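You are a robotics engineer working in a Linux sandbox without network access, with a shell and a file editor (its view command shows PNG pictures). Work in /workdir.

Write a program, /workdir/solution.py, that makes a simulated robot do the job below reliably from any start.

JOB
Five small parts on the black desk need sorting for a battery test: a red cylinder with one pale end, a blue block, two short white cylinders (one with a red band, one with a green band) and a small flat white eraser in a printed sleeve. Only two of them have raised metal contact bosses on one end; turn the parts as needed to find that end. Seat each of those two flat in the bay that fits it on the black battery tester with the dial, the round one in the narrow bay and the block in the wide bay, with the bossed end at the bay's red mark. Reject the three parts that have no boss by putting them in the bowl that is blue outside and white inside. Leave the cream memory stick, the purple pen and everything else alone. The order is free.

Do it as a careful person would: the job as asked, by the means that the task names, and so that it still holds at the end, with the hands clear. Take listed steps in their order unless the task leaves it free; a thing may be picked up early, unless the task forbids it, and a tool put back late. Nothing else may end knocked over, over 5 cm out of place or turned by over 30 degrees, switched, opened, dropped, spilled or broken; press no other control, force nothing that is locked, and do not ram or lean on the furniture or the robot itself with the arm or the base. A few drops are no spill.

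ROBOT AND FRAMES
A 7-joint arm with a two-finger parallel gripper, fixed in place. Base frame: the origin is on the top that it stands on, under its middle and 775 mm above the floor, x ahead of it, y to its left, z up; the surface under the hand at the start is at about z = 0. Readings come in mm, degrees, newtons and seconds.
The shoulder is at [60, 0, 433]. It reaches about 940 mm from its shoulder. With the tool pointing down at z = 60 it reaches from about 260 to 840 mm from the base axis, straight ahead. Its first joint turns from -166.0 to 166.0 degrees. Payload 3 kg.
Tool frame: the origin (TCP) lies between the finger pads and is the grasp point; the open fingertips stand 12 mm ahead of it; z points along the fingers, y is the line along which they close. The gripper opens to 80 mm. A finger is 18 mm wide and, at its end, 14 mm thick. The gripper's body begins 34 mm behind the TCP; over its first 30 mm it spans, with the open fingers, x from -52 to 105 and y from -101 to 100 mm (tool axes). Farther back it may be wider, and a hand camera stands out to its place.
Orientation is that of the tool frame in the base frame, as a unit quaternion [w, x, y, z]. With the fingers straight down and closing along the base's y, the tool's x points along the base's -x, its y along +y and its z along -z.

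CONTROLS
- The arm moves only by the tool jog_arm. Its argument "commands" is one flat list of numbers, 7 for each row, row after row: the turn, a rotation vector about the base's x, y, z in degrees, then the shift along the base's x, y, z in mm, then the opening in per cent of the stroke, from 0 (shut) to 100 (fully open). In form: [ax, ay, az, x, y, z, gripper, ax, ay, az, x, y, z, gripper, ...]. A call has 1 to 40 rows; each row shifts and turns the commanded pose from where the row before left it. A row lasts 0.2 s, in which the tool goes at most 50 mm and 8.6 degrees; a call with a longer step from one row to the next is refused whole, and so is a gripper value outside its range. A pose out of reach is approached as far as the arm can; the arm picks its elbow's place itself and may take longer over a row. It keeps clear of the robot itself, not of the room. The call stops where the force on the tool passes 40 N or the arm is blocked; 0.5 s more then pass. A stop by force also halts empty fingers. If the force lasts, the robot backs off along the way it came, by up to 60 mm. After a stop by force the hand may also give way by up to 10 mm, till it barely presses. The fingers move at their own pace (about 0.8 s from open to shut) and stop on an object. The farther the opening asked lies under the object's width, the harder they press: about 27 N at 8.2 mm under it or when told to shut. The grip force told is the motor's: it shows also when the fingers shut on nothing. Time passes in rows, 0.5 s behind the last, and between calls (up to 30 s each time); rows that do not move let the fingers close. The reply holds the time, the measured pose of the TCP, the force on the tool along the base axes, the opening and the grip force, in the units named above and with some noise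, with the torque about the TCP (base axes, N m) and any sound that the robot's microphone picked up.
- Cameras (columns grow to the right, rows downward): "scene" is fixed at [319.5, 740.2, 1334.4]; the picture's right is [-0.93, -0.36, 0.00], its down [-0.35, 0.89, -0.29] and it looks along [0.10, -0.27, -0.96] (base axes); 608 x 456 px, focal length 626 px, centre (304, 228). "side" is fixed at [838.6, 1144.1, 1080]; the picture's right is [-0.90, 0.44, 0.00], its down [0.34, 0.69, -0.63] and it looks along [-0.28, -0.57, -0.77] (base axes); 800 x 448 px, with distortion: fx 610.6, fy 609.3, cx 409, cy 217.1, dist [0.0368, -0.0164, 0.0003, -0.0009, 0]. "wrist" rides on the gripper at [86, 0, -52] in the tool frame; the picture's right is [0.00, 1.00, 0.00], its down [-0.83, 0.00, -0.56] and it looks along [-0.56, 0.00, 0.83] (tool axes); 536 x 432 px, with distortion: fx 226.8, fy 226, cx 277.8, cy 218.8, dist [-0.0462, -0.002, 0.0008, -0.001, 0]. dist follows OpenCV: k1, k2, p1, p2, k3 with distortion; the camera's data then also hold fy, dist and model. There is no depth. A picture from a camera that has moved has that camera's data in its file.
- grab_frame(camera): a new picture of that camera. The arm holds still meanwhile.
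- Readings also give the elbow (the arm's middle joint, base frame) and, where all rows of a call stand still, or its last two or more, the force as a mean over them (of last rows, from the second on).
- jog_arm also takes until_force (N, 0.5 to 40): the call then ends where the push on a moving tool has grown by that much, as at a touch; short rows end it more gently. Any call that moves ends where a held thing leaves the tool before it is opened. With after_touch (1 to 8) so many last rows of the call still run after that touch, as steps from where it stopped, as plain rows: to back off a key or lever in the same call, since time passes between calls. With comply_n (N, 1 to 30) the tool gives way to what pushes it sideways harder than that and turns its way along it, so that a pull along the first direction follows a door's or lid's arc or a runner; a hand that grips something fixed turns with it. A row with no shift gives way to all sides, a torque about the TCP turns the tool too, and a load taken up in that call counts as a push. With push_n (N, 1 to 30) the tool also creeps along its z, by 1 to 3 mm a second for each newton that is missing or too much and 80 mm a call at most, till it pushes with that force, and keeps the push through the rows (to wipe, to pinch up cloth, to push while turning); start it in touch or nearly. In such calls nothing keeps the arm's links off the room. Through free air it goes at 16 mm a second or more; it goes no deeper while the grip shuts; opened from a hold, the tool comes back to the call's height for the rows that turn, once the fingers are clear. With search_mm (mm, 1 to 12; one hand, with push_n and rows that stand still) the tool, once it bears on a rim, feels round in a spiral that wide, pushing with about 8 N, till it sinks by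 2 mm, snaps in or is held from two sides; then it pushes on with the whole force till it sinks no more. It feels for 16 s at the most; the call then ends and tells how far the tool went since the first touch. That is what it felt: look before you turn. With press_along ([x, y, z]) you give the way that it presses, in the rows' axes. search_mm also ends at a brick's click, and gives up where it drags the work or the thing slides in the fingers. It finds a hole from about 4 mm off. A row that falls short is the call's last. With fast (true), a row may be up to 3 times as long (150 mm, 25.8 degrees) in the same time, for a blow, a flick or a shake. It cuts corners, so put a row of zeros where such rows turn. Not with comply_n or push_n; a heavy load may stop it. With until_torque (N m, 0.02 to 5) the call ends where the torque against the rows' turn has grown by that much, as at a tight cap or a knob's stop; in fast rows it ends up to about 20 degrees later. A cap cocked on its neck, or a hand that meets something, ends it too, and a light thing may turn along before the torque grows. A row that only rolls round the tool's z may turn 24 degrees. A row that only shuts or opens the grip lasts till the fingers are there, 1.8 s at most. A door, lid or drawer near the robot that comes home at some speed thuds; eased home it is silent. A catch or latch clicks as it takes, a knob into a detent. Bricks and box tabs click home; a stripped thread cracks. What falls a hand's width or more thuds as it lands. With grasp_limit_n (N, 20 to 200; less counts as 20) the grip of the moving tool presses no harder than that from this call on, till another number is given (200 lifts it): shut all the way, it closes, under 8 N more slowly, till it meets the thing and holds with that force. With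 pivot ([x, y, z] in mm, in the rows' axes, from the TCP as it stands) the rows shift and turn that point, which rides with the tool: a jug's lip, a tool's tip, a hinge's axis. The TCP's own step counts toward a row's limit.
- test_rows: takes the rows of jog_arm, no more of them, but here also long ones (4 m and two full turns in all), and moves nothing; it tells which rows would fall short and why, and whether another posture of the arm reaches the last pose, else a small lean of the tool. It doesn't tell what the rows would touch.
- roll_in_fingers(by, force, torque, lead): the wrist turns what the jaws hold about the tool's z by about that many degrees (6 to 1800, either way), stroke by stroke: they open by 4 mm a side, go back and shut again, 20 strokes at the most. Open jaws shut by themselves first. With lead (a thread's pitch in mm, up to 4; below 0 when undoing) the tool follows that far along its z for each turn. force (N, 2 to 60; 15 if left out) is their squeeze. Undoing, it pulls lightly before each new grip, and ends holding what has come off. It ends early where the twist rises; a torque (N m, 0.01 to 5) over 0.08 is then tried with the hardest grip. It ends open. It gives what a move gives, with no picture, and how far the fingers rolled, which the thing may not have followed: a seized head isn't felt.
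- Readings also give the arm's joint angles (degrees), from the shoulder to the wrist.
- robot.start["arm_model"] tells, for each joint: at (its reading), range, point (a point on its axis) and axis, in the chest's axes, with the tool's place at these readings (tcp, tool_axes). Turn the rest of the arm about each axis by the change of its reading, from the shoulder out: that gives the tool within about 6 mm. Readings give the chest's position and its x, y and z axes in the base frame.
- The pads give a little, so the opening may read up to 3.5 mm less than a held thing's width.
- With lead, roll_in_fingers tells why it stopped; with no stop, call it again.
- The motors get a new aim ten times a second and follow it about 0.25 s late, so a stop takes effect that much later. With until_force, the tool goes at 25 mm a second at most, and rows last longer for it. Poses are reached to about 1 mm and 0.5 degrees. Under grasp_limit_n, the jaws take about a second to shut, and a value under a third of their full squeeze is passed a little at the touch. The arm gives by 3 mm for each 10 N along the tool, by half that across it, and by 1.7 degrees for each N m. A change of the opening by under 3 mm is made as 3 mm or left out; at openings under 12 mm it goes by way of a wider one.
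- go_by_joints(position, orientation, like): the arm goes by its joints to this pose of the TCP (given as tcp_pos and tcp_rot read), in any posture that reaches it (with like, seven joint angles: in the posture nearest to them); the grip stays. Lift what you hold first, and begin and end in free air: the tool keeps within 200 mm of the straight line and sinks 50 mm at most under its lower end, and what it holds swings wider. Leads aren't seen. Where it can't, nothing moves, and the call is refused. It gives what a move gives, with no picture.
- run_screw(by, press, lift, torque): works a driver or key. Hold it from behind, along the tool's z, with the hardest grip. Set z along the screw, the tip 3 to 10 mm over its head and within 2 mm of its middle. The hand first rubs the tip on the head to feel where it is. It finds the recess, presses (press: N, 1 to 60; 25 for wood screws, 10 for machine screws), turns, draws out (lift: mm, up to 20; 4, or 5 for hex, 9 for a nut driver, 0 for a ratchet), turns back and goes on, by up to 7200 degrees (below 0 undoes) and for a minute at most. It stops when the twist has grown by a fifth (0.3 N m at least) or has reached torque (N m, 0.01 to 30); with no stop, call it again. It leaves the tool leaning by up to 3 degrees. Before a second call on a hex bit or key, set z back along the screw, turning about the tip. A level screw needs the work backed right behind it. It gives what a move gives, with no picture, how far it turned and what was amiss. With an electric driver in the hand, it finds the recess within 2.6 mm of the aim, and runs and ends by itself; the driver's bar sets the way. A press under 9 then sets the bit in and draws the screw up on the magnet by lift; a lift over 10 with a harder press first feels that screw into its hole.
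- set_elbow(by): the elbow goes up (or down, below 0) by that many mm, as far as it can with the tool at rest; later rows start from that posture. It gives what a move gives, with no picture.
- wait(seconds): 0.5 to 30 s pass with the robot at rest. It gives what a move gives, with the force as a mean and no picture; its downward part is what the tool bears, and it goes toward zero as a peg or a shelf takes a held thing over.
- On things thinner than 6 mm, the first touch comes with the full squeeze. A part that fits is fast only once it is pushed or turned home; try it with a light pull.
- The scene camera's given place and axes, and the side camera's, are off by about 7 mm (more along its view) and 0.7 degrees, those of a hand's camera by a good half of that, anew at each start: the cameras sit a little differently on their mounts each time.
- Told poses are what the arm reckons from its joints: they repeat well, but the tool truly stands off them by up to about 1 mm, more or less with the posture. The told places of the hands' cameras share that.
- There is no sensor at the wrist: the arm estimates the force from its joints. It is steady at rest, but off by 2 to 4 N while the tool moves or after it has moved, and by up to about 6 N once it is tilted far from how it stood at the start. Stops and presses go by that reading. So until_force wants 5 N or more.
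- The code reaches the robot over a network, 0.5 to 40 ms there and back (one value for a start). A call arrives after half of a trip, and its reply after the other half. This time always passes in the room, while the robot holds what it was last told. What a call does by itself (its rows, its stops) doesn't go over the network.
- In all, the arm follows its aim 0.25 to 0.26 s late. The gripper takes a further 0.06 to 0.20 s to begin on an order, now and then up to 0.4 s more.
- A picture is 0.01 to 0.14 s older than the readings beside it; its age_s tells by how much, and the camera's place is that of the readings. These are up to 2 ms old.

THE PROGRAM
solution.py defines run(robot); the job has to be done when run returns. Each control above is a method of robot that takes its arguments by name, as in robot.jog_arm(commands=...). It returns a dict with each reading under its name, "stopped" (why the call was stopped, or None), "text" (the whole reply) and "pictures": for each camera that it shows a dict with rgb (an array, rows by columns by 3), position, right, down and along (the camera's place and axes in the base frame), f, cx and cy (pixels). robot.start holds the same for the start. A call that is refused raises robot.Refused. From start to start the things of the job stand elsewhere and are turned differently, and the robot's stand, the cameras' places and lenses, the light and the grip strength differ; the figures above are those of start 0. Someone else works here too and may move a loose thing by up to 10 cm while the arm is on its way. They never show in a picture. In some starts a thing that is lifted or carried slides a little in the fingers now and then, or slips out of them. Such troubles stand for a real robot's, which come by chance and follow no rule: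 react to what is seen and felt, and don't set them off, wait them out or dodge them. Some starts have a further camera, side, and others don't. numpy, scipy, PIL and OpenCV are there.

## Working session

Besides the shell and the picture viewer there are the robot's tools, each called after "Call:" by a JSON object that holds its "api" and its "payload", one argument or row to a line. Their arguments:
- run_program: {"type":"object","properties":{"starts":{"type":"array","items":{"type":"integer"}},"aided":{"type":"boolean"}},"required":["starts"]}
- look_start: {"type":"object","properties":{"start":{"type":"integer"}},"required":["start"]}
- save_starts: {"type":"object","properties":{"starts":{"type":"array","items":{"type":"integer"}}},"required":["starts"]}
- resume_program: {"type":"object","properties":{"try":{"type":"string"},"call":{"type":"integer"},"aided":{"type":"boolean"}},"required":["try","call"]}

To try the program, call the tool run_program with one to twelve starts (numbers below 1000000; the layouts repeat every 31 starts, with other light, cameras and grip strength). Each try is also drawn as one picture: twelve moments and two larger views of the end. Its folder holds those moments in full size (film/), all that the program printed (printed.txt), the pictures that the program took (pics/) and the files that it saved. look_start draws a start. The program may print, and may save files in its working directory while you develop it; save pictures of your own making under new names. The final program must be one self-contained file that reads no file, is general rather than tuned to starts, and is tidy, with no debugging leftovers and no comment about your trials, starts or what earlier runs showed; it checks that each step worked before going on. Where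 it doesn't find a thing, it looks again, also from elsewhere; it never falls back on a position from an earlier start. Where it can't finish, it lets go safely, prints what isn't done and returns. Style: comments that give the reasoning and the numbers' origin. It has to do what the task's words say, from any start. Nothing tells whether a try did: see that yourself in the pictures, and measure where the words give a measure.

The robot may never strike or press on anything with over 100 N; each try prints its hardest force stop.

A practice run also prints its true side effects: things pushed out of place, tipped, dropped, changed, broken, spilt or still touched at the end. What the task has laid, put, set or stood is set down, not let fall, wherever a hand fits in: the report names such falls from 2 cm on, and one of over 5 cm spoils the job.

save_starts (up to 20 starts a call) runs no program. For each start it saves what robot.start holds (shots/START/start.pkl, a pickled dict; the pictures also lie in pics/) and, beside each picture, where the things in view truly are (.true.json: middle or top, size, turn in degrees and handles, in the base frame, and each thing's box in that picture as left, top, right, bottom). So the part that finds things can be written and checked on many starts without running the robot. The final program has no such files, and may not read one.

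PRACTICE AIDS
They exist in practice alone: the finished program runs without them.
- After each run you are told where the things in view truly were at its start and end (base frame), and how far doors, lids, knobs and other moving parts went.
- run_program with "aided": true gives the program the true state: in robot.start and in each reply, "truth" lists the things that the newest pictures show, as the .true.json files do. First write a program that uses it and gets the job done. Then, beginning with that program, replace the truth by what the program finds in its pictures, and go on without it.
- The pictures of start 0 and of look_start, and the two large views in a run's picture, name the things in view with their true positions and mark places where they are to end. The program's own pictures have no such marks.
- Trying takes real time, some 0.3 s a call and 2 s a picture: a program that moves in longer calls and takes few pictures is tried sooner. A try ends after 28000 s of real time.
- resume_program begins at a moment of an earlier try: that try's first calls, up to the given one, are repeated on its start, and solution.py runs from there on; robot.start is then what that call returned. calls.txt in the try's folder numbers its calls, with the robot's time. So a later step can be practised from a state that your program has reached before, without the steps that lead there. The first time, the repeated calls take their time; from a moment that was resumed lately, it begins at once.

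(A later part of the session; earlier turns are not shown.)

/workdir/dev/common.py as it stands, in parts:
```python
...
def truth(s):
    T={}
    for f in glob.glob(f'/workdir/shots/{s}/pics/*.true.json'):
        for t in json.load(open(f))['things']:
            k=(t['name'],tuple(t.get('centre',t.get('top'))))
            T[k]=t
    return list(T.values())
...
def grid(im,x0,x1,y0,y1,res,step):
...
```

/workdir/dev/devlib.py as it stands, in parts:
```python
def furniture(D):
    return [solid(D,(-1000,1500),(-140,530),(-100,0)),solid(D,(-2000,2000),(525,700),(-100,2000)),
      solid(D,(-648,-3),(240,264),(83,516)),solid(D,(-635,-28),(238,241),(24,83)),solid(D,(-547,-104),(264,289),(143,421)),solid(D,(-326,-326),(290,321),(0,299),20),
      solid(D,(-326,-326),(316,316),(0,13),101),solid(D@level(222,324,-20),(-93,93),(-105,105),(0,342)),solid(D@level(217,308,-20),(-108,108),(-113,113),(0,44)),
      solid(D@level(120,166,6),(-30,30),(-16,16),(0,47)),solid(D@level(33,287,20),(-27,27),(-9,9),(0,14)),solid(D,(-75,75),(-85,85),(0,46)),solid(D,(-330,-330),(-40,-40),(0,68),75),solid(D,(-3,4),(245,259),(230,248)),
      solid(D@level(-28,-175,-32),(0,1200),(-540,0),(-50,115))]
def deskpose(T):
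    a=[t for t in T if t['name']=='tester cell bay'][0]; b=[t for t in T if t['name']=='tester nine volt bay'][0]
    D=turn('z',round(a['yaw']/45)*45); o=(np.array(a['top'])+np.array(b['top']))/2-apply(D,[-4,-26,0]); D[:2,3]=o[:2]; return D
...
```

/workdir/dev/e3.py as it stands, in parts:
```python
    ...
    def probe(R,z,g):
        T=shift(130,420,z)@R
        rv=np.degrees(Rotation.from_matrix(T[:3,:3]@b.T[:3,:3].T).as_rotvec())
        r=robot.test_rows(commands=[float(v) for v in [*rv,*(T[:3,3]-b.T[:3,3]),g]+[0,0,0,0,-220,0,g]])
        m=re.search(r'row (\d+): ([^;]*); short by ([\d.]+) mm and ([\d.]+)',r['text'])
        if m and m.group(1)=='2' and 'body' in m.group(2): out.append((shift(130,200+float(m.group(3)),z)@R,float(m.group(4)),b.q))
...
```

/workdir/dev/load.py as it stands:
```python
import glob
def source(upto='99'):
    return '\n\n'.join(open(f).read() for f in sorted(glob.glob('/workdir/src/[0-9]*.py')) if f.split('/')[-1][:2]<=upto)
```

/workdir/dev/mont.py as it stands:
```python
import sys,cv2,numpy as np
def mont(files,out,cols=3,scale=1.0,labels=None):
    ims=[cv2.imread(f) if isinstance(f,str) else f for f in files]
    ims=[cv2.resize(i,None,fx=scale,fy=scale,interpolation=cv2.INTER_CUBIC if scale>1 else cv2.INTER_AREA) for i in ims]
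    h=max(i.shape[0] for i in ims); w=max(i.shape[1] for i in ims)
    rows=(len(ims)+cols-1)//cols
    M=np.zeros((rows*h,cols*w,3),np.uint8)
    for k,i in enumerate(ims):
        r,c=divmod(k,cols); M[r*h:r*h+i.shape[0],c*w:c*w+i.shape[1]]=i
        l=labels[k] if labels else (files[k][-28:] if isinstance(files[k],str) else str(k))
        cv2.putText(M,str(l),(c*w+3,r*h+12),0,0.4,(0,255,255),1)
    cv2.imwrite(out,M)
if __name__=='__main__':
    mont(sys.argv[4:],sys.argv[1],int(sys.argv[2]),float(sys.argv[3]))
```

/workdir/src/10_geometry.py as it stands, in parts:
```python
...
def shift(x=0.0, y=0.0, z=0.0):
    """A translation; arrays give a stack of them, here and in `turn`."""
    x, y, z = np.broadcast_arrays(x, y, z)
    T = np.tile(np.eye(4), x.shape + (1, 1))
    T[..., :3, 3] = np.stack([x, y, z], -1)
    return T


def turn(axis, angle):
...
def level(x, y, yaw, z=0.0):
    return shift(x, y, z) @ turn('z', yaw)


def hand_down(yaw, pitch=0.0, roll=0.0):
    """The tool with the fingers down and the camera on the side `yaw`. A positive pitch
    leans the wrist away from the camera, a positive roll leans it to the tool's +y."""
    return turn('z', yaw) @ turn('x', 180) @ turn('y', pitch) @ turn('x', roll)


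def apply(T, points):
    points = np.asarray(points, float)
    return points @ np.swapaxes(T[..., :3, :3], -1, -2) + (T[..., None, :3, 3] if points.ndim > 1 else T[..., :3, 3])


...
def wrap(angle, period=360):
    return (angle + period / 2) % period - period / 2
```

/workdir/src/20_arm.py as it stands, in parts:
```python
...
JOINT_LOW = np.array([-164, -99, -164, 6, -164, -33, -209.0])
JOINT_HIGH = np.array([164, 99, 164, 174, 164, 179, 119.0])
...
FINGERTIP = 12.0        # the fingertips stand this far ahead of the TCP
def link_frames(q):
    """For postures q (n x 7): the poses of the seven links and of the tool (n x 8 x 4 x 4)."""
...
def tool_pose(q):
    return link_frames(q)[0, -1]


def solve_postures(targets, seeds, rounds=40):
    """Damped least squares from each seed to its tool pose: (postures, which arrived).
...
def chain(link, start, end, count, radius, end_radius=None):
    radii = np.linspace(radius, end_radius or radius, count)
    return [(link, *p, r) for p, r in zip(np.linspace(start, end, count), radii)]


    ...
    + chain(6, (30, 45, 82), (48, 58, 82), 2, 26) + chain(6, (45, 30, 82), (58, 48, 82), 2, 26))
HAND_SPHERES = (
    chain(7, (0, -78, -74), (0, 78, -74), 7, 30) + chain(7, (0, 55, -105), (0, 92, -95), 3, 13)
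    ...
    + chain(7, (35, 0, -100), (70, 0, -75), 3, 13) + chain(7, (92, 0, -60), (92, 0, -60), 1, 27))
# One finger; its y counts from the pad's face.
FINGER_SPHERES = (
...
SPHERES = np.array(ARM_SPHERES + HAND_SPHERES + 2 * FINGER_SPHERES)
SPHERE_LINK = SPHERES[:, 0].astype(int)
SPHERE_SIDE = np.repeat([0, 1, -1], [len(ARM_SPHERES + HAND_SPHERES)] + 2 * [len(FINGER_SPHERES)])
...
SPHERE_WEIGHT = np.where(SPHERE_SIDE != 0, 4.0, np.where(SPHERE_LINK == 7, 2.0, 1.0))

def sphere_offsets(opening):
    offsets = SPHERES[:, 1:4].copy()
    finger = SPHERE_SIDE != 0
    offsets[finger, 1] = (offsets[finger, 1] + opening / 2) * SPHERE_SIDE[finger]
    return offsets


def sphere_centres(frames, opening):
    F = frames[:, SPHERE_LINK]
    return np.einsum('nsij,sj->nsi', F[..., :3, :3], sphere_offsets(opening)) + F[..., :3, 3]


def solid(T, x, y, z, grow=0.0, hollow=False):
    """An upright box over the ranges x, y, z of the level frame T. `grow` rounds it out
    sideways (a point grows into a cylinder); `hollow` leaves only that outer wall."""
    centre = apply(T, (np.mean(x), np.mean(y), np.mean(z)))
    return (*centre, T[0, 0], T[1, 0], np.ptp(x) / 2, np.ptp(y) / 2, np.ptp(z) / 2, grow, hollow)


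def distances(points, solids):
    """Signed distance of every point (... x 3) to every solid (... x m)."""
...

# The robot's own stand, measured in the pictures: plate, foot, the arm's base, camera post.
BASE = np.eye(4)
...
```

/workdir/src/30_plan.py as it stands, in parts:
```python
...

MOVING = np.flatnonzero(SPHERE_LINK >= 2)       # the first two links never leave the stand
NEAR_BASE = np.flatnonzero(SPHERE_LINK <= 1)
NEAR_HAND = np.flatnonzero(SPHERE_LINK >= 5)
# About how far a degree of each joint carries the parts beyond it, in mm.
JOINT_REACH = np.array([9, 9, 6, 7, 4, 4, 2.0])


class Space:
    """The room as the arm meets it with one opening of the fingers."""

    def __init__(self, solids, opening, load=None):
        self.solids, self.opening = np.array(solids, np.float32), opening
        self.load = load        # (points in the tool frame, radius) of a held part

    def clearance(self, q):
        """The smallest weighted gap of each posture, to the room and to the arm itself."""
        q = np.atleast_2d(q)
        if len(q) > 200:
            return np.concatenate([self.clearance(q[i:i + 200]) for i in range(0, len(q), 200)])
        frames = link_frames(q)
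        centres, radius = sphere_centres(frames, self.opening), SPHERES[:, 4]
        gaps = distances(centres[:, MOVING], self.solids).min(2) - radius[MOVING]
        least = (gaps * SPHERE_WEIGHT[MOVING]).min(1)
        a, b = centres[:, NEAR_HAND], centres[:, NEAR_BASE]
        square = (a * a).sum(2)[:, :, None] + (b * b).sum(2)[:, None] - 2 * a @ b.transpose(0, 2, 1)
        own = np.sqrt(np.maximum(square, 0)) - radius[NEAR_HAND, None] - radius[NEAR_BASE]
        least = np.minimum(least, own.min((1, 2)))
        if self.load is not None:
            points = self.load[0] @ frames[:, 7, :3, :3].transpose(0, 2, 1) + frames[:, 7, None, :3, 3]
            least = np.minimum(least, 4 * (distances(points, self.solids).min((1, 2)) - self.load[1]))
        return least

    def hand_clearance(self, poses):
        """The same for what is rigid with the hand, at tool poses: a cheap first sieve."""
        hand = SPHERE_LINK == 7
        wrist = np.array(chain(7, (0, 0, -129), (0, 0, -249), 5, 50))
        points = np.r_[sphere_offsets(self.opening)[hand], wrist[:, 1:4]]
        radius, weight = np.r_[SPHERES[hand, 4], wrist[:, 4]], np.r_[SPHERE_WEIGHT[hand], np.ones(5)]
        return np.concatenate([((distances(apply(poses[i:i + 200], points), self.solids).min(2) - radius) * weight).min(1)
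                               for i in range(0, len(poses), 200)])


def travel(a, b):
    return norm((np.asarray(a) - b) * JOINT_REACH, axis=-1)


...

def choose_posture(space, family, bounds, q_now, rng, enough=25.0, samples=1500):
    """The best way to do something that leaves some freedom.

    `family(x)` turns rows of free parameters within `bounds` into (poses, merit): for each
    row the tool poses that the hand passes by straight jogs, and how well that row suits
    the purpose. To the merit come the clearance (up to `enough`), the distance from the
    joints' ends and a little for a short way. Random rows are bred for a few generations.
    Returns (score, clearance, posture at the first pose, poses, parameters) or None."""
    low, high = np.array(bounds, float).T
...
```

```bash
cd /workdir/dev; cat > v3.py <<'E'
from common import *
import load; exec(load.source('30'))
from scipy.spatial import ConvexHull
out=pickle.load(open(glob.glob('/workdir/runs/010_start0/**/probe.pkl',recursive=True)[0],'rb'))
P=np.array([o[0] for o in out])
# carve: every point within 5 mm of the plate (at a stop pose) is free of hand
g=np.mgrid[-70:120:1.,-115:115:1.,-110:25:1.]
def sl(pts):
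    d=np.full(len(pts),99.)
    for T in P: d=np.minimum(d,distances(apply(T,pts),[solid(BASE,(-200,150),(-125,213),(70,100))])[:,0])
    return d
ims=[]
H=np.c_[sphere_offsets(0),SPHERES[:,4]][SPHERE_LINK==7]
for ax,vals in ((1,(0,12,22,60)),(0,(0,-40,90)),(2,(-60,))):
  for val in vals:
    a,b=np.meshgrid(np.arange(-120,120,1.),np.arange(-120,120,1.) if ax==2 else np.arange(-120,30,1.)); v=np.full(a.size,val)
    pts={1:np.c_[a.ravel(),v,b.ravel()],0:np.c_[v,a.ravel(),b.ravel()],2:np.c_[a.ravel(),b.ravel(),v]}[ax]
    d=sl(pts).reshape(a.shape); m=(norm(pts[:,None]-H[:,:3],axis=2)-H[:,3]).min(1).reshape(a.shape)<0
    im=np.zeros(a.shape+(3,),np.uint8); im[d>4.5]=(160,160,160); im[m,2]=255
    ims.append(grid(cv2.resize(im,None,fx=2,fy=2,interpolation=0),-120,120,-120 if ax==2 else -30,120,.5,20))
mont(ims,'/tmp/a.png',4,1)
E
python3 v3.py
```

```text
(no output)
```

View /tmp/a.png

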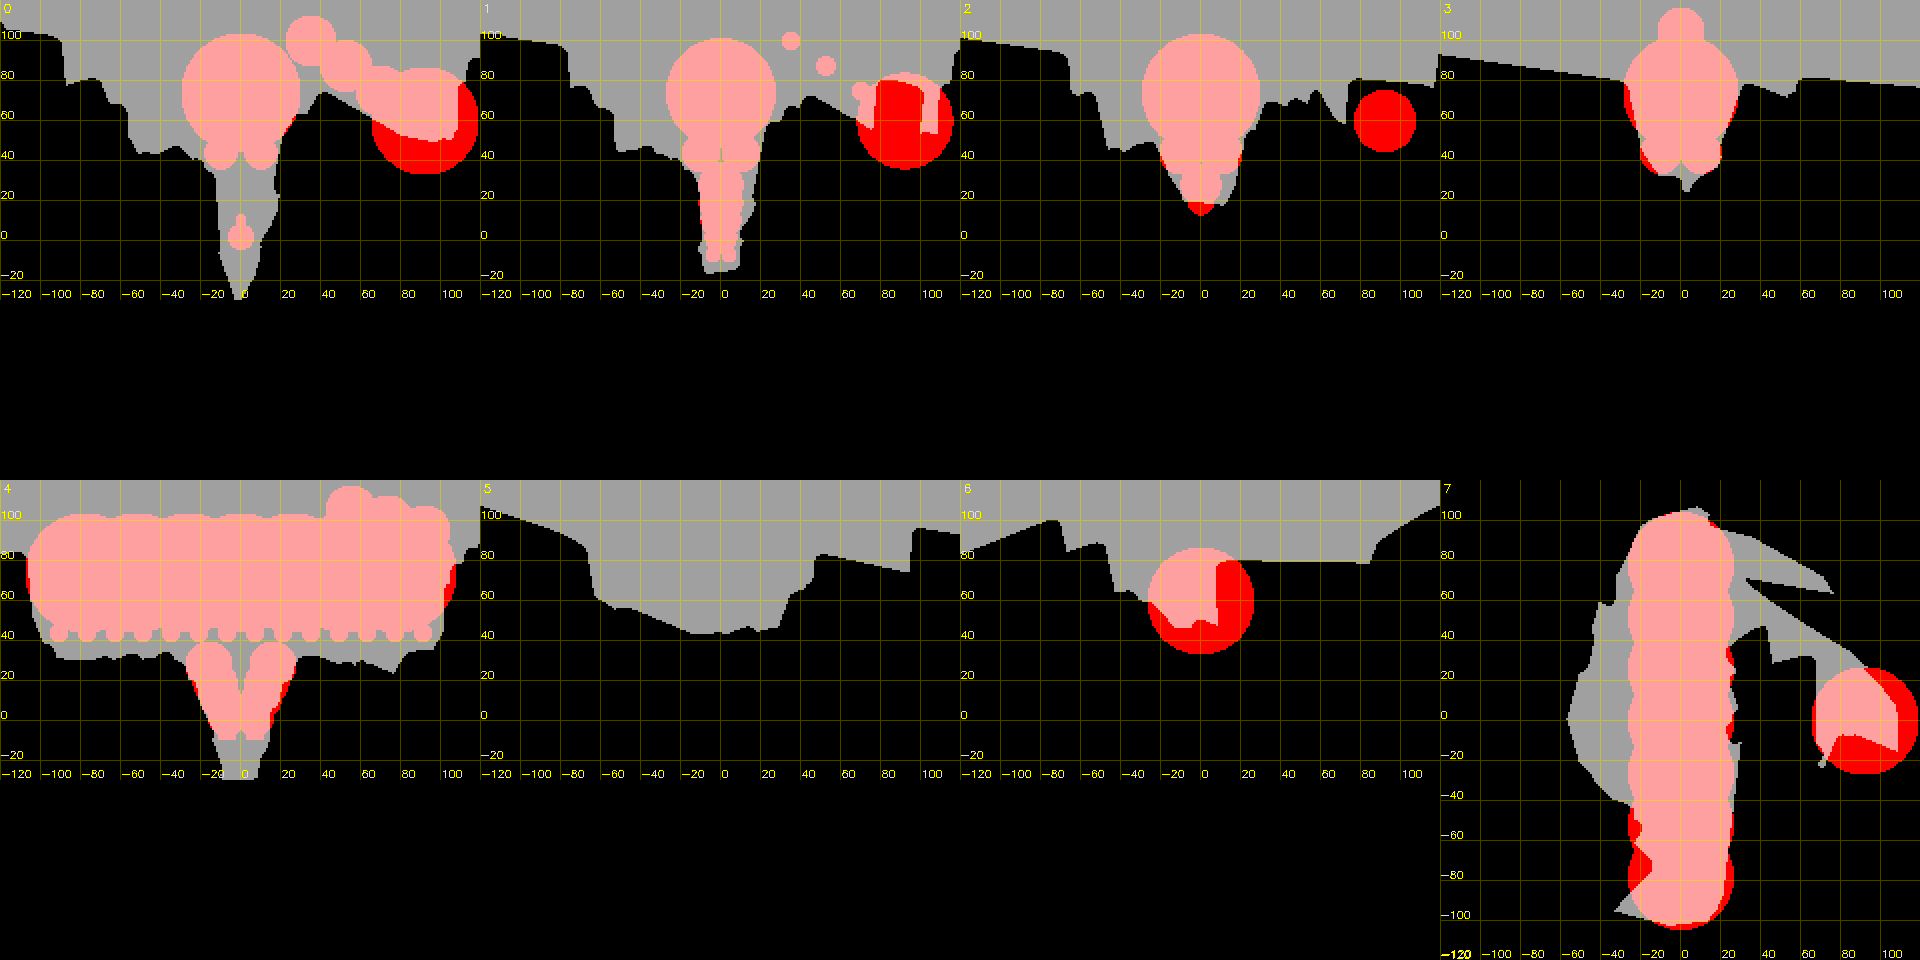

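```bash
cd /workdir; python3 - <<'E'
s=open('src/20_arm.py').read()
a=s.index("HAND_SPHERES = ("); b=s.index("# One finger;")
s=s[:a]+'''# The gripper's body and lower edges, the box on its back, the camera with its bracket.
HAND_SPHERES = (
    chain(7, (0, -76, -75), (0, 76, -75), 7, 28) + chain(7, (0, 55, -105), (0, 92, -95), 3, 13)
    + chain(7, (-8, -90, -44), (-8, 90, -44), 16, 11) + chain(7, (8, -90, -44), (8, 90, -44), 16, 11)
    + chain(7, (-40, -5, -60), (-40, 5, -60), 2, 17) + chain(7, (-37, 0, -78), (-37, 0, -78), 1, 23)
    + chain(7, (35, 0, -100), (70, 0, -75), 3, 13) + chain(7, (91, -6, -65), (91, 6, -65), 2, 19))
'''+s[b:]
a=s.index("def sphere_offsets"); b=s.index("def solid(")
s=s[:a]+'''def sphere_offsets(opening):
    """Each sphere's place on its link; an array of openings gives a stack of them."""
    offsets = np.tile(SPHERES[:, 1:4], np.shape(opening) + (1, 1))
    finger = SPHERE_SIDE != 0
    offsets[..., finger, 1] = (SPHERES[finger, 2] + np.asarray(opening)[..., None] / 2) * SPHERE_SIDE[finger]
    return offsets


def sphere_centres(frames, opening):
    offsets = sphere_offsets(opening)
    centres = np.empty((len(frames), len(SPHERES), 3))
    for link in range(8):
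        centres[:, SPHERE_LINK == link] = apply(frames[:, link], offsets[..., SPHERE_LINK == link, :])
    return centres


'''+s[b:]
a=s.index("# The robot's own stand")
s=s[:a]+'''def cast(origins, rays, solids):
    """How far each ray (... x 3) runs till it enters each solid (... x m); inf for a miss."""
    cx, cy, cz, cos, sin, hx, hy, hz, grow, _ = np.asarray(solids, np.float32).T
    x, y, z = (np.asarray(origins, np.float32)[..., i, None] - c for i, c in enumerate((cx, cy, cz)))
    a, b, c = (rays[..., i, None].astype(np.float32) for i in range(3))
    # The box is cut by the circle round it, which makes a grown point a cylinder.
    flat = a * a + b * b + 1e-9
    middle = -(x * a + y * b) / flat
    square = middle ** 2 - (x * x + y * y - (np.hypot(hx, hy) + grow) ** 2) / flat
    half = np.sqrt(np.maximum(square, 0))
    enter, leave = middle - half, middle + half
    for start, rate, size in ((x * cos + y * sin, a * cos + b * sin, hx + grow),
                              (y * cos - x * sin, b * cos - a * sin, hy + grow), (z, c, hz)):
        rate = 1 / np.where(np.abs(rate) < 1e-6, 1e-6, rate)
        middle, half = -start * rate, size * np.abs(rate)
        enter, leave = np.maximum(enter, middle - half), np.minimum(leave, middle + half)
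    return np.where((enter < leave) & (enter > 0), enter, np.inf)


# The robot's own stand, measured in the pictures: plate, foot, the arm's base, camera post.
# The robot refuses to come within 5 mm of its plate, so the plate is given 3 mm more.
BASE = np.eye(4)
STAND = [solid(BASE, (-200, 150), (-125, 213), (70, 103), 3), solid(BASE, (0, 0), (0, 0), (0, 70), 105),
         solid(BASE, (-20, 60), (-15, 15), (100, 240), 78), solid(BASE, (-165, -165), (180, 180), (100, 1300), 35)]
'''
open('src/20_arm.py','w').write(s)

s=open('src/30_plan.py').read()
a=s.index("MOVING = np"); b=s.index("def travel(")
s=s[:a]+'''MOVING = np.flatnonzero(SPHERE_LINK >= 2)       # the first two links never leave the stand
NEAR_BASE = np.flatnonzero(SPHERE_LINK <= 1)
NEAR_HAND = np.flatnonzero(SPHERE_LINK >= 5)
HAND = np.flatnonzero(SPHERE_LINK == 7)
WRIST = np.array(chain(7, (0, 0, -129), (0, 0, -249), 5, 50))
# About how far a degree of each joint carries the parts beyond it, in mm.
JOINT_REACH = np.array([9, 9, 6, 7, 4, 4, 2.0])
PLENTY = 40.0       # larger gaps than this all count alike


class Space:
    """The room as the arm meets it. The fingers and the load may come right up to the
    `supports`; `load` is (points in the tool frame, radius) of a held part."""

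    def __init__(self, solids, opening, load=None, supports=()):
        self.solids = np.array([*solids, *supports], np.float32)
        self.support = np.arange(len(self.solids)) >= len(solids)
        self.opening, self.load = opening, load

    def least_gap(self, centres, radius, weight, finger, tools):
        if self.load is not None:
            count = len(self.load[0])
            centres = np.concatenate([centres, apply(tools, self.load[0])], 1)
            radius, weight = np.r_[radius, [self.load[1]] * count], np.r_[weight, [4.0] * count]
            finger = np.r_[finger, [True] * count]
        gaps = np.full(centres.shape[:2], PLENTY)
        top = self.solids[:, 2] + self.solids[:, 7]
        for low, high in ((-np.inf, 25), (25, 125), (125, np.inf)):     # low things meet few spheres
            band = (top > low) & (top <= high)
            if band.any():
                i, k = np.nonzero(centres[..., 2] - radius - PLENTY / weight < top[band].max())
                far = distances(centres[i, k], self.solids[band])
                far[finger[k, None] & self.support[band]] = np.inf
                gaps[i, k] = np.minimum(gaps[i, k], (far.min(1) - radius[k]) * weight[k])
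        return gaps.min(1)

    def clearance(self, q, opening=None):
        """The smallest weighted gap of each posture, to the room and to the arm itself."""
        q = np.atleast_2d(q)
        frames = link_frames(q)
        centres, radius = sphere_centres(frames, self.opening if opening is None else opening), SPHERES[:, 4]
        least = self.least_gap(centres[:, MOVING], radius[MOVING], SPHERE_WEIGHT[MOVING],
                               SPHERE_SIDE[MOVING] != 0, frames[:, 7])
        a, b = centres[:, NEAR_HAND], centres[:, NEAR_BASE]
        square = (a * a).sum(2)[:, :, None] + (b * b).sum(2)[:, None] - 2 * a @ b.transpose(0, 2, 1)
        own = np.sqrt(np.maximum(square, 0)) - radius[NEAR_HAND, None] - radius[NEAR_BASE]
        return np.minimum(least, own.min((1, 2)))

    def hand_clearance(self, tools, opening=None):
        """The same for what is rigid with the hand, at tool poses: a cheap first sieve."""
        offsets = sphere_offsets(self.opening if opening is None else opening)[..., HAND, :]
        centres = np.concatenate([apply(tools, offsets), apply(tools, WRIST[:, 1:4])], 1)
        return self.least_gap(centres, np.r_[SPHERES[HAND, 4], WRIST[:, 4]], np.r_[SPHERE_WEIGHT[HAND], [1.0] * 5],
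                              np.r_[SPHERE_SIDE[HAND] != 0, [False] * 5], tools)


'''+s[b:]
a=s.index("def choose_posture(")
s=s[:a]+'''Choice = namedtuple('Choice', 'score gap posture poses opening x')


def worth(gap):
    """What a weighted gap is worth: no more beyond 25, and under 10 each step counts threefold."""
    return np.minimum(gap, 25) + 2 * np.minimum(gap - 10, 0)


def choose_posture(space, family, bounds, q_now, rng, samples=1500, hurry=1.0):
    """The best way to do something that leaves some freedom, as a Choice, or None.

    `family(x)` turns rows of free parameters within `bounds` into (poses, opening, merit): for
    each row the tool poses that the hand passes by straight jogs, the fingers' opening, and how
    well that row suits the purpose. To the merit come the clearance, the distance from the
    joints' ends and a little for a short way. Random rows are bred for a few generations,
    first for the hand alone, which is cheap, then for the whole arm."""
    low, high = np.array(bounds, float).T

    def mutate(x, spread):
        return np.clip(x + rng.normal(size=x.shape) * (high - low) * spread * rng.random((len(x), 1)), low, high)

    def rate_hand(x):
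        poses, opening, merit = family(x)
        return merit + worth(np.minimum(*(space.hand_clearance(poses[:, k], opening) for k in (0, -1))))

    def rate_arm(x, seeds):
        first, ok = solve_postures(family(x)[0][:, 0], seeds)
        x, first = x[ok], first[ok]
        if not len(x):
            return x, first, np.zeros(0), np.zeros(0)
        poses, opening, merit = family(x)
        q, gap, slack = first, np.full(len(x), np.inf), np.full(len(x), np.inf)
        for k in range(poses.shape[1]):
            q, ok = solve_postures(poses[:, k], q, 8)
            gap = np.minimum(gap, np.where(ok, space.clearance(q, opening), -99))
            slack = np.minimum(slack, np.minimum(q - JOINT_LOW, JOINT_HIGH - q).min(1))
        # With joint 6 near 0 the wrist is stretched, and a small jog swings joints 5 and 7 far.
        score = (merit + worth(gap) + 2 * np.minimum(slack - 6, 0) - 0.3 * np.maximum(8 - np.abs(first[:, 5]), 0)
                 - hurry * travel(first, q_now) / 120)
        return x, first, score, gap

    x = rng.uniform(low, high, (samples, len(low)))
    score = rate_hand(x)
    x, score = x[np.argsort(-score)[:150]], np.sort(score)[::-1][:150]
    for spread in (0.15, 0.1, 0.1, 0.05):       # each row improves on its own, so they stay varied
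        trial = mutate(x, spread)
        new = rate_hand(trial)
        x[new > score], score = trial[new > score], np.maximum(new, score)
    x = np.repeat(x, 6, 0)
    seeds = rng.uniform(JOINT_LOW, JOINT_HIGH, (len(x), 7))
    seeds[::6] = q_now
    pool = rate_arm(x, seeds)
    if not len(pool[0]):
        return None
    for keep, spread in ((80, 0.12), (60, 0.1), (40, 0.08), (30, 0.06), (20, 0.04), (20, 0.03), (10, 0.02), (10, 0.01)):
        pool = [a[np.argsort(-pool[2])[:keep]] for a in pool]
        x, seeds = (np.repeat(a, 240 // keep, 0) for a in pool[:2])
        young = rate_arm(mutate(x, spread), seeds + rng.normal(size=seeds.shape) * 150 * spread)
        pool = [np.concatenate(pair) for pair in zip(pool, young)]
    x, q, score, gap = (a[np.argmax(pool[2])] for a in pool)
    poses, opening, _ = family(x[None])
    return Choice(score, gap, q, poses[0], float(np.ravel(opening)[0]), x)
'''
open('src/30_plan.py','w').write(s)
s=open('src/10_geometry.py').read()
s="from collections import namedtuple\n\n"+s
open('src/10_geometry.py','w').write(s)
E
cd dev; python3 -c "
from common import *
import load; exec(load.source('30')); exec(open('devlib.py').read())
for s in range(31):
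    st=start(s); D=deskpose(truth(s)); q=np.array(st['joint angles']); T=inv(D)@tool_pose(q)
    print(s,T[:3,3].round(),q.round(),Space(furniture(D)+STAND,80).clearance(q).round())
"
```

```text
0 [ 23.  34. 330.] [ 43.   2.   0. 132.   0.  46.  44.] [40.]
1 [ 175. -128.  498.] [  0. -61.   0. 155.   1. 125.   1.] [29.]
2 [ 175. -128.  497.] [  0. -60.   0. 155.   1. 125.   1.] [29.]
3 [-219.   19.  324.] [ 42.  -6.   3. 143.   1.  43.  45.] [40.]
4 [-179.  -20.  382.] [ 49. -19.   2. 146.   1.  52.  50.] [40.]
5 [ -84. -267.  364.] [ 75. -15.  12. 145.   4.  50.  84.] [40.]
6 [-146. -281.  378.] [ 78.  -6.   6. 134.   1.  52.  83.] [40.]
7 [-187. -151.  327.] [ 64.  -6.   3. 143.   0.  43.  67.] [40.]
8 [-135.  356.  387.] [  1.  -5.   2. 132.   0.  54.   3.] [-1.]
9 [-108. -132.  350.] [ 68. -23.   1. 156.   1.  48.  69.] [40.]
10 [ 175. -129.  497.] [  0. -60.   0. 155.   1. 125.   1.] [29.]
11 [ -1. 164. 379.] [ -3. -51.  18. 168.  16.  63.   2.] [-2.]
12 [-186.  115.  383.] [ 31. -16.   2. 144.   1.  52.  32.] [40.]
13 [-203.  -59.  306.] [ 52.  -6.   4. 146.   1.  40.  55.] [40.]
14 [-259. -110.  288.] [ 10.   3.   1. 139.   0.  38.  11.] [40.]
15 [ 175. -129.  497.] [  0. -60.   0. 155.   1. 125.   1.] [29.]
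16 [ 175. -129.  497.] [  0. -60.   0. 155.   1. 125.   1.] [29.]
17 [ 176. -128.  497.] [  0. -61.   0. 155.   1. 125.   1.] [29.]
18 [-262.   37.  300.] [ 44.   3.  -0. 136.   0.  41.  43.] [40.]
19 [-204.   12.  322.] [ 44.  -9.   2. 146.   0.  42.  46.] [40.]
20 [-235.  411.  388.] [  6.  13.  -0. 108.   0.  59.   6.] [30.]
21 [ 175. -129.  497.] [  0. -60.   0. 155.   1. 125.   1.] [29.]
22 [ 175. -128.  498.] [  0. -60.   0. 155.   1. 125.   1.] [29.]
23 [ 175. -129.  497.] [  0. -60.   0. 155.   1. 125.   1.] [29.]
24 [  -5. -264.  290.] [ 62. -18.  35. 159.  17.  37.  82.] [30.]
25 [ 175. -128.  498.] [  0. -61.   0. 155.   1. 125.   1.] [29.]
26 [-199.   55.  365.] [ 39. -14.   2. 144.   1.  49.  40.] [40.]
27 [ 175. -128.  497.] [  0. -60.   0. 155.   1. 125.   1.] [29.]
28 [-120. -167.  334.] [ 72. -16.   1. 152.   0.  44.  73.] [40.]
29 [-414.   17.  340.] [-20.  21.  18. 105.  -8.  55.   2.] [40.]
30 [-200. -107.  374.] [ 60. -11.   1. 140.   0.  51.  61.] [40.]
```

```bash
cd /workdir; cat > src/35_grasp.py <<'E'
# ======================================================================================
# The parts, the tester and the bowl, and the ways to hold a part and to put it down.
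# ======================================================================================

class Part:
    """One of the five parts. Its pose has x along its length, towards the bosses if any."""

    def __init__(self, name, size, is_round, bay=None):
        self.name, self.size, self.round, self.bay = name, np.array(size, float), is_round, bay
        self.pose = None
        self.done = False

    def outline(self, T):
        """Spheres that stand for the part at pose T: (centres, radius)."""
        radius = self.size.min() / 2
        reach = self.size / 2 - radius
        spots = np.array([(x, y, z) for x in (-1, -0.5, 0, 0.5, 1) for y, z in ((-1, -1), (1, 1))]) * reach
        return apply(T, spots), radius + (0 if self.round else 1.5)

    def solid(self):
        length, width, height = self.size / 2
        return solid(self.pose, (-length, length), (-width, width), (-height, height))


# The tester's frame: origin under its middle, x to the right, y towards the dial. The red
# marks are at the bays' -y ends. All measures are from close pictures of it.
NARROW_BAY, WIDE_BAY = level(-40, -26, -90, 37), level(32, -26, -90, 37)     # floors; x points at the mark
TESTER_TOP, BAY_WALL = 35.0, 41.0
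BOWL_RADIUS, BOWL_HEIGHT, BOWL_FLOOR = 75.0, 68.0, 7.5
TIP_GAP = 1.3       # the tool stands up to 1 mm off its told pose, so the fingertips stop this short


def tester_solids(T):
    """The case, the dial and button, and the two bays up to their contact tabs."""
    return [solid(T, (-75, 75), (-85, 85), (0, TESTER_TOP + 1)), solid(T, (-68, 60), (32, 82), (0, 43)),
            solid(T @ NARROW_BAY, (-30, 30), (-12, 12), (-9, 9)), solid(T @ WIDE_BAY, (-30, 30), (-19, 19), (-9, 9))]


def bowl_solid(centre, hollow=False):
    return solid(shift(*centre), (0, 0), (0, 0), (0, BOWL_HEIGHT), BOWL_RADIUS, hollow)


def sin(angle):
    return np.sin(np.radians(angle))


def cos(angle):
    return np.cos(np.radians(angle))


def tip_height(tools, opening):
    """The height of the fingers' lowest corner; a finger ends 18 mm wide and 14 mm thick."""
    up = tools[..., 2, :]
    return up[..., 3] + FINGERTIP * up[..., 2] - 9 * np.abs(up[..., 0]) - (opening / 2 + 14) * np.abs(up[..., 1])


def span(part, skew):
    """How wide the part is between the pads when they are turned by `skew` from its sides."""
    length, width, _ = part.size
    s, c = np.abs(sin(skew)), np.abs(cos(skew))
    return np.minimum((24 * s + width) / np.maximum(c, 1e-3), length * s + width * c)


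def approach(grasp):
    """The grasp with the pose before it: back along the fingers, until their tips are 32 mm
    higher, which is above anything that lies flat on the desk."""
    back = 32 / np.maximum(-grasp[:, 2, 2], 0.6)
    return np.stack([grasp @ shift(z=-back), grasp @ shift(z=-back / 2), grasp], 1)


def any_grasp(part):
    """(family, bounds) of the ways to lift a part whose turn does not matter: by its sides,
    by its ends, or in between, where it either swings into line or is held by its corners."""
    length, _, height = part.size

    def family(x):
        yaw, pitch, roll, along, spare = x.T
        skew = np.abs(wrap(yaw, 180))
        along = along * (length / 2 - 9) * np.clip(1 - skew / 40, 0, 1)
        opening = np.minimum(span(part, skew) + 2 * spare, 80)
        tool = hand_down(yaw, pitch, roll) @ shift(z=-FINGERTIP)
        rise = TIP_GAP - tip_height(tool, opening)
        contact = 5 * sin(pitch)        # a leaning pad meets the part with its lower corner
        grasp = part.pose @ shift(along + contact * cos(yaw), contact * sin(yaw), rise - height / 2) @ tool
        awkward = np.minimum(0.004 * skew ** 2, 2 + 0.03 * (90 - skew) ** 2)
        merit = -np.minimum(awkward, 25 if part.round else 12) - 0.003 * pitch ** 2 - 0.2 * roll ** 2 - 0.02 * along ** 2
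        return approach(grasp), opening, merit - 0.8 * (7 - spare) ** 2

    return family, [(-180, 180), (-35, 50), (-6, 6), (-1, 1), (3.5, 7)]


def side_hold(part, flip, pitch, along, depth):
    """The tool in the part's frame when the pads lie on its sides and reach `depth` under its top."""
    rise = part.size[2] / 2 - depth + 9 * np.abs(sin(pitch))
    return shift(along + 5 * sin(pitch) * cos(flip), 0, rise) @ hand_down(flip, pitch) @ shift(z=-FINGERTIP)


def hold_merit(part, pitch, along, depth):
    """A cylinder needs the pads past its axis; the block is safe with 8 mm of its height."""
    short = np.maximum(11 - depth, 0) * 2 if part.round else np.maximum(8 - depth, 0)
    return -0.003 * pitch ** 2 - 0.02 * along ** 2 - 0.6 * short ** 2


def side_grasp(part, hold, along, skew, roll):
    """(poses, opening, merit) for getting that hold where the part lies. The hand may come
    skew to it, as the closing pads swing it into line while both their edges meet its sides."""
    length, width, height = part.size
    roll = roll * part.round
    opening = span(part, skew) + 11
    grasp = part.pose @ shift(along) @ turn('z', skew) @ turn('x', roll) @ shift(-along) @ hold
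    too_low = np.maximum(part.pose[2, 3] - height / 2 + TIP_GAP - tip_height(grasp, opening), 0)
    overhang = np.maximum(11 + width / 2 * np.abs(sin(skew)) - (length / 2 - np.abs(along)) * cos(skew), 0)
    merit = -0.004 * skew ** 2 - 0.03 * roll ** 2 - 30 * too_low - overhang * np.minimum(np.abs(skew) / 5, 4)
    return approach(shift(z=too_low) @ grasp), opening, merit


def seating(part, bay, hold, roll, tail):
    """(poses, opening, merit) for letting go of the part in its bay. Where the hand has no
    room, the part is let go with one lower edge in place and the other a few mm up."""
    length, width, height = part.size / 2
    roll, tail = np.broadcast_arrays(roll, tail)
    edge = shift(np.sign(tail) * length, 0 if part.round else -np.sign(roll) * width, 0)
    if part.round:
        rest = edge @ turn('y', tail) @ inv(edge) @ shift(z=height) @ turn('x', roll)
    else:
        rest = edge @ turn('y', tail) @ turn('x', roll) @ inv(edge) @ shift(z=height)
    opening = np.full(roll.shape, part.size[1] + 6)
    tool = bay @ rest @ hold
    lift = np.maximum(BAY_WALL + TIP_GAP - tip_height(tool, opening), 0.5)
    fall = rest[:, 2, 3] - height + lift
    poses = np.stack([shift(z=lift + up) @ tool for up in (22, 10, 0)], 1)
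    return poses, opening, -0.8 * fall - 0.1 * fall ** 2 - 0.005 * roll ** 2
E
cd dev; cat >> devlib.py <<'E'
def true_parts(T):
    out={}
    D=deskpose(T)
    for t in T:
        n=t['name']
        if n=='aa cell': p=Part('cell',(49,14,14),True,NARROW_BAY); p.pose=level(*t['centre'][:2],t['yaw']-90,7)
        elif n=='nine volt battery': p=Part('block',(48,26,17),False,WIDE_BAY); p.pose=level(*t['centre'][:2],t['yaw']-90,8.5)
        elif n=='cartridge fuse': p=Part('red fuse' if apply(inv(D),t['centre'])[0]<-170 else 'green fuse',(38,10,10),True); p.pose=level(*t['centre'][:2],t['yaw']-90,5)
        elif n=='eraser': p=Part('eraser',(37,13,7),False); p.pose=level(*t['centre'][:2],t['yaw'],3.5)
        else: continue
        out[p.name]=p
    return out
E
cat > t_feas.py <<'E'
from common import *
import load,time,sys; exec(load.source('35')); exec(open('devlib.py').read())
np.set_printoptions(suppress=True,linewidth=200)
rng=np.random.default_rng(0)
for s in [0,1,3,14]:
    T=truth(s); D=deskpose(T); P=true_parts(T); F=furniture(D); desk=F[0]; F=F[1:11]+F[13:]+STAND+[bowl_solid(apply(D,[-330,-40,0]))]; q0=np.array(start(s)['joint angles'])
    for n in ('red fuse','green fuse'):
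        t0=time.time(); sp=Space(F+tester_solids(D)+[p.solid() for p in P.values() if p.name!=n],0,supports=[desk])
        c=choose_posture(sp,*any_grasp(P[n]),q0,rng); print(s,n,c.x.round(1),round(c.gap),round(c.score),c.posture.round(),round(time.time()-t0,1))
    for n in ('cell','block'):
      p=P[n]; sp=Space(F+tester_solids(D)+[o.solid() for o in P.values() if o.bay is not None and o.name!=n],0,supports=[desk])
      ss=Space(F+[desk],0,supports=tester_solids(D))
      for flip in (0,180):
        t0=time.time()
        def fam(x):
            pitch,along,depth,roll,tail,skew,pr=x.T
            h=side_hold(p,flip,pitch,along,depth); a,o,m=side_grasp(p,h,along,skew,pr); b,o2,m2=seating(p,D@p.bay,h,roll,tail)
            return b,o2,m2+m+hold_merit(p,pitch,along,depth)+worth(sp.hand_clearance(a[:,-1],o))
        r=30 if p.round else 12
        c=choose_posture(ss,fam,[(-30,40),(-18,18),(8.5,12.5) if p.round else (4,12),(-r,r),(-12,12),(-50,50),(-12,12)],q0,rng,3000)
        pitch,along,depth=c.x[:3]; h=side_hold(p,flip,pitch,along,depth)
        c2=choose_posture(sp,lambda x: side_grasp(p,h,along,*x.T),[(-50,50),(-12,12)],c.posture,rng,300,3)
        print(s,n,flip,c.x.round(1),round(c.gap),round(c.score),c.posture.round(),'| pick',c2.x.round(),round(c2.gap),round(c2.score),c2.posture.round(),round(time.time()-t0,1))
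E
python3 t_feas.py
```

```text
0 red fuse [ 90.5 -11.4  -0.7  -0.1   6.8] 26 17 [45. 66. -0. 76.  2. 26. -2.] 1.7
0 green fuse [174.8   5.2  -0.8   0.4   6.8] 25 19 [ 46.  58.  11.  89. -26.  36. -76.] 1.6
0 cell 0 [ -7.1   5.4  10.9   1.   -3.4 -26.5  -1. ] 40 41 [ 56.  43.  -5. 115.   0.  24.  97.] | pick [-26.   3.] 25 12 [ 49.  63.   1.  81.   4.  29. -43.] 3.8
0 cell 180 [ 20.7   4.6  11.1  -0.   -2.8 -19.5   0.1] 40 41 [ 45.  44.   7. 111. -43.  35. -47.] | pick [-19.   2.] 25 12 [ 38.  62.  13.  88.  15.  17. 112.] 3.8
0 block 0 [-2.8  0.4  7.7 -0.  -0.   5.7 -1.8] 40 46 [ 54.  36.  -3. 131.  -4.  14. 101.] | pick [5. 0.] 25 10 [  42.   59.   -0.   85.    4.   37. -122.] 3.6
0 block 180 [ 4.5  0.5  7.9 -0.   0.1  4.1 -1.4] 40 46 [ 48.  36.   2. 130. -21.  16. -66.] | pick [  4. -12.] 25 13 [42. 59. -0. 84.  7. 39. 58.] 3.7
1 red fuse [162.2 -14.6   0.1  -0.3   7. ] 25 13 [ -32.   42.  -20.  129.   77.   28. -149.] 1.5
1 green fuse [-8.3 -5.8  0.6  0.1  6.3] 25 15 [-25.  36.  -7. 153.  14.  -8.  80.] 1.6
1 cell 0 [ -7.9   2.9  10.9  -0.7  -3.5 -27.5  -2. ] 40 35 [  5.  35. -30. 155. 111.  13.   3.] | pick [-27.   1.] 25 14 [  -2.   46.  -34.  135.   98.   26. -121.] 3.9
1 cell 180 [ 17.2   0.6  10.9   0.1  -1.9 -23.1   0.9] 40 36 [ -46.   25.  -11.  155. -105.   11.    4.] | pick [-23.  -2.] 25 12 [ -54.   46.  -13.  133.  -81.  -26. -162.] 3.9
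1 block 0 [11.3 -7.8  5.6 12.  -1.8 -0.3 -2.3] 25 32 [-14.  25. -29. 164.  78.  26.  14.] | pick [-12.   5.] 25 13 [ -34.   37.  -11.  149.   34.   -8. -131.] 3.8
1 block 180 [-7.4 -3.7  6.1 12.  -6.3  0.9 -5.7] 25 31 [  25.  -53. -126.  164.  -88.   45.  -57.] | pick [ 5. 12.] 25 -2 [ 103.  -45. -150.  134.   89.  -27.  -36.] 3.8
3 red fuse [ 89.4 -11.4  -0.1  -0.4   7. ] 25 18 [ 47.  40.  -4. 144. -10. -16.  10.] 1.6
3 green fuse [175.2   7.1  -1.3   0.2   6.7] 26 20 [ 47.  36.   8. 142. -75.  12. -22.] 1.6
3 cell 0 [-11.7   6.5  10.8  14.3 -11.  -22.9   0.9] 25 36 [ 54.  23.   2. 162.   4.  10.  93.] | pick [-23.   2.] 25 14 [ 45.  40.   0. 147. -24. -17. -24.] 3.9
3 cell 180 [ 10.6   3.2  10.3  13.8 -10.6 -27.   -3.3] 26 34 [ 43.  23.   7. 162. -12.   9. -76.] | pick [-25.   0.] 25 14 [  43.   39.    2.  145.  -29.  -13. -197.] 3.9
3 block 0 [ 13.8 -15.8   5.1  12.    3.7  -0.    3.2] 18 22 [ 49.  20.  13. 166.  77.   9.  31.] | pick [0. 9.] 25 13 [  73.   38.  -11.  150.   45.  -10. -135.] 3.8
3 block 180 [-14.8 -14.2   4.9  12.    4.1   0.1   4. ] 18 21 [  46.   33.  -16.  153. -118.  -19.   16.] | pick [-0. 11.] 25 13 [  49.   33.  -10.  141.  -94.    8. -200.] 3.8
14 red fuse [ 89.5 -11.5   0.1  -0.2   7. ] 25 19 [ -5.  40.  -2. 146.  -8. -18.   1.] 1.6
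14 green fuse [173.9   8.   -0.7   0.2   7. ] 26 21 [  4.  35.   0. 144. -85.   8. -14.] 1.5
14 cell 0 [-12.4   7.2  11.    2.4  -4.3 -22.6  -0.7] 40 40 [ 18.  27.   2. 168.  36. -13.  74.] | pick [-22.   3.] 25 12 [ -6.  40.  -1. 150. -27. -21. -29.] 3.9
14 cell 180 [ 23.3   3.2  10.8  -0.   -2.4 -18.6   0.8] 40 41 [ 13.  24. -11. 159. -94.  17.   7.] | pick [-19.  -3.] 26 8 [ -23.   45.    2.  142.  -65.  -24. -189.] 3.9
14 block 0 [-5.8  4.2  8.9 10.  -0.   4.   9.2] 25 42 [  2.  29.  23. 168.  76. -13.  38.] | pick [ 2. -2.] 25 13 [  -1.   34.   -3.  144.   59.    8. -174.] 3.8
14 block 180 [13.1  2.1  7.8 10.1  0.   3.9 -2.5] 25 42 [  5.  22. -10. 167. -87.  10.  -9.] | pick [ 9. -6.] 40 11 [-27.  33.  12. 146.  15.  11.  30.] 3.7
```

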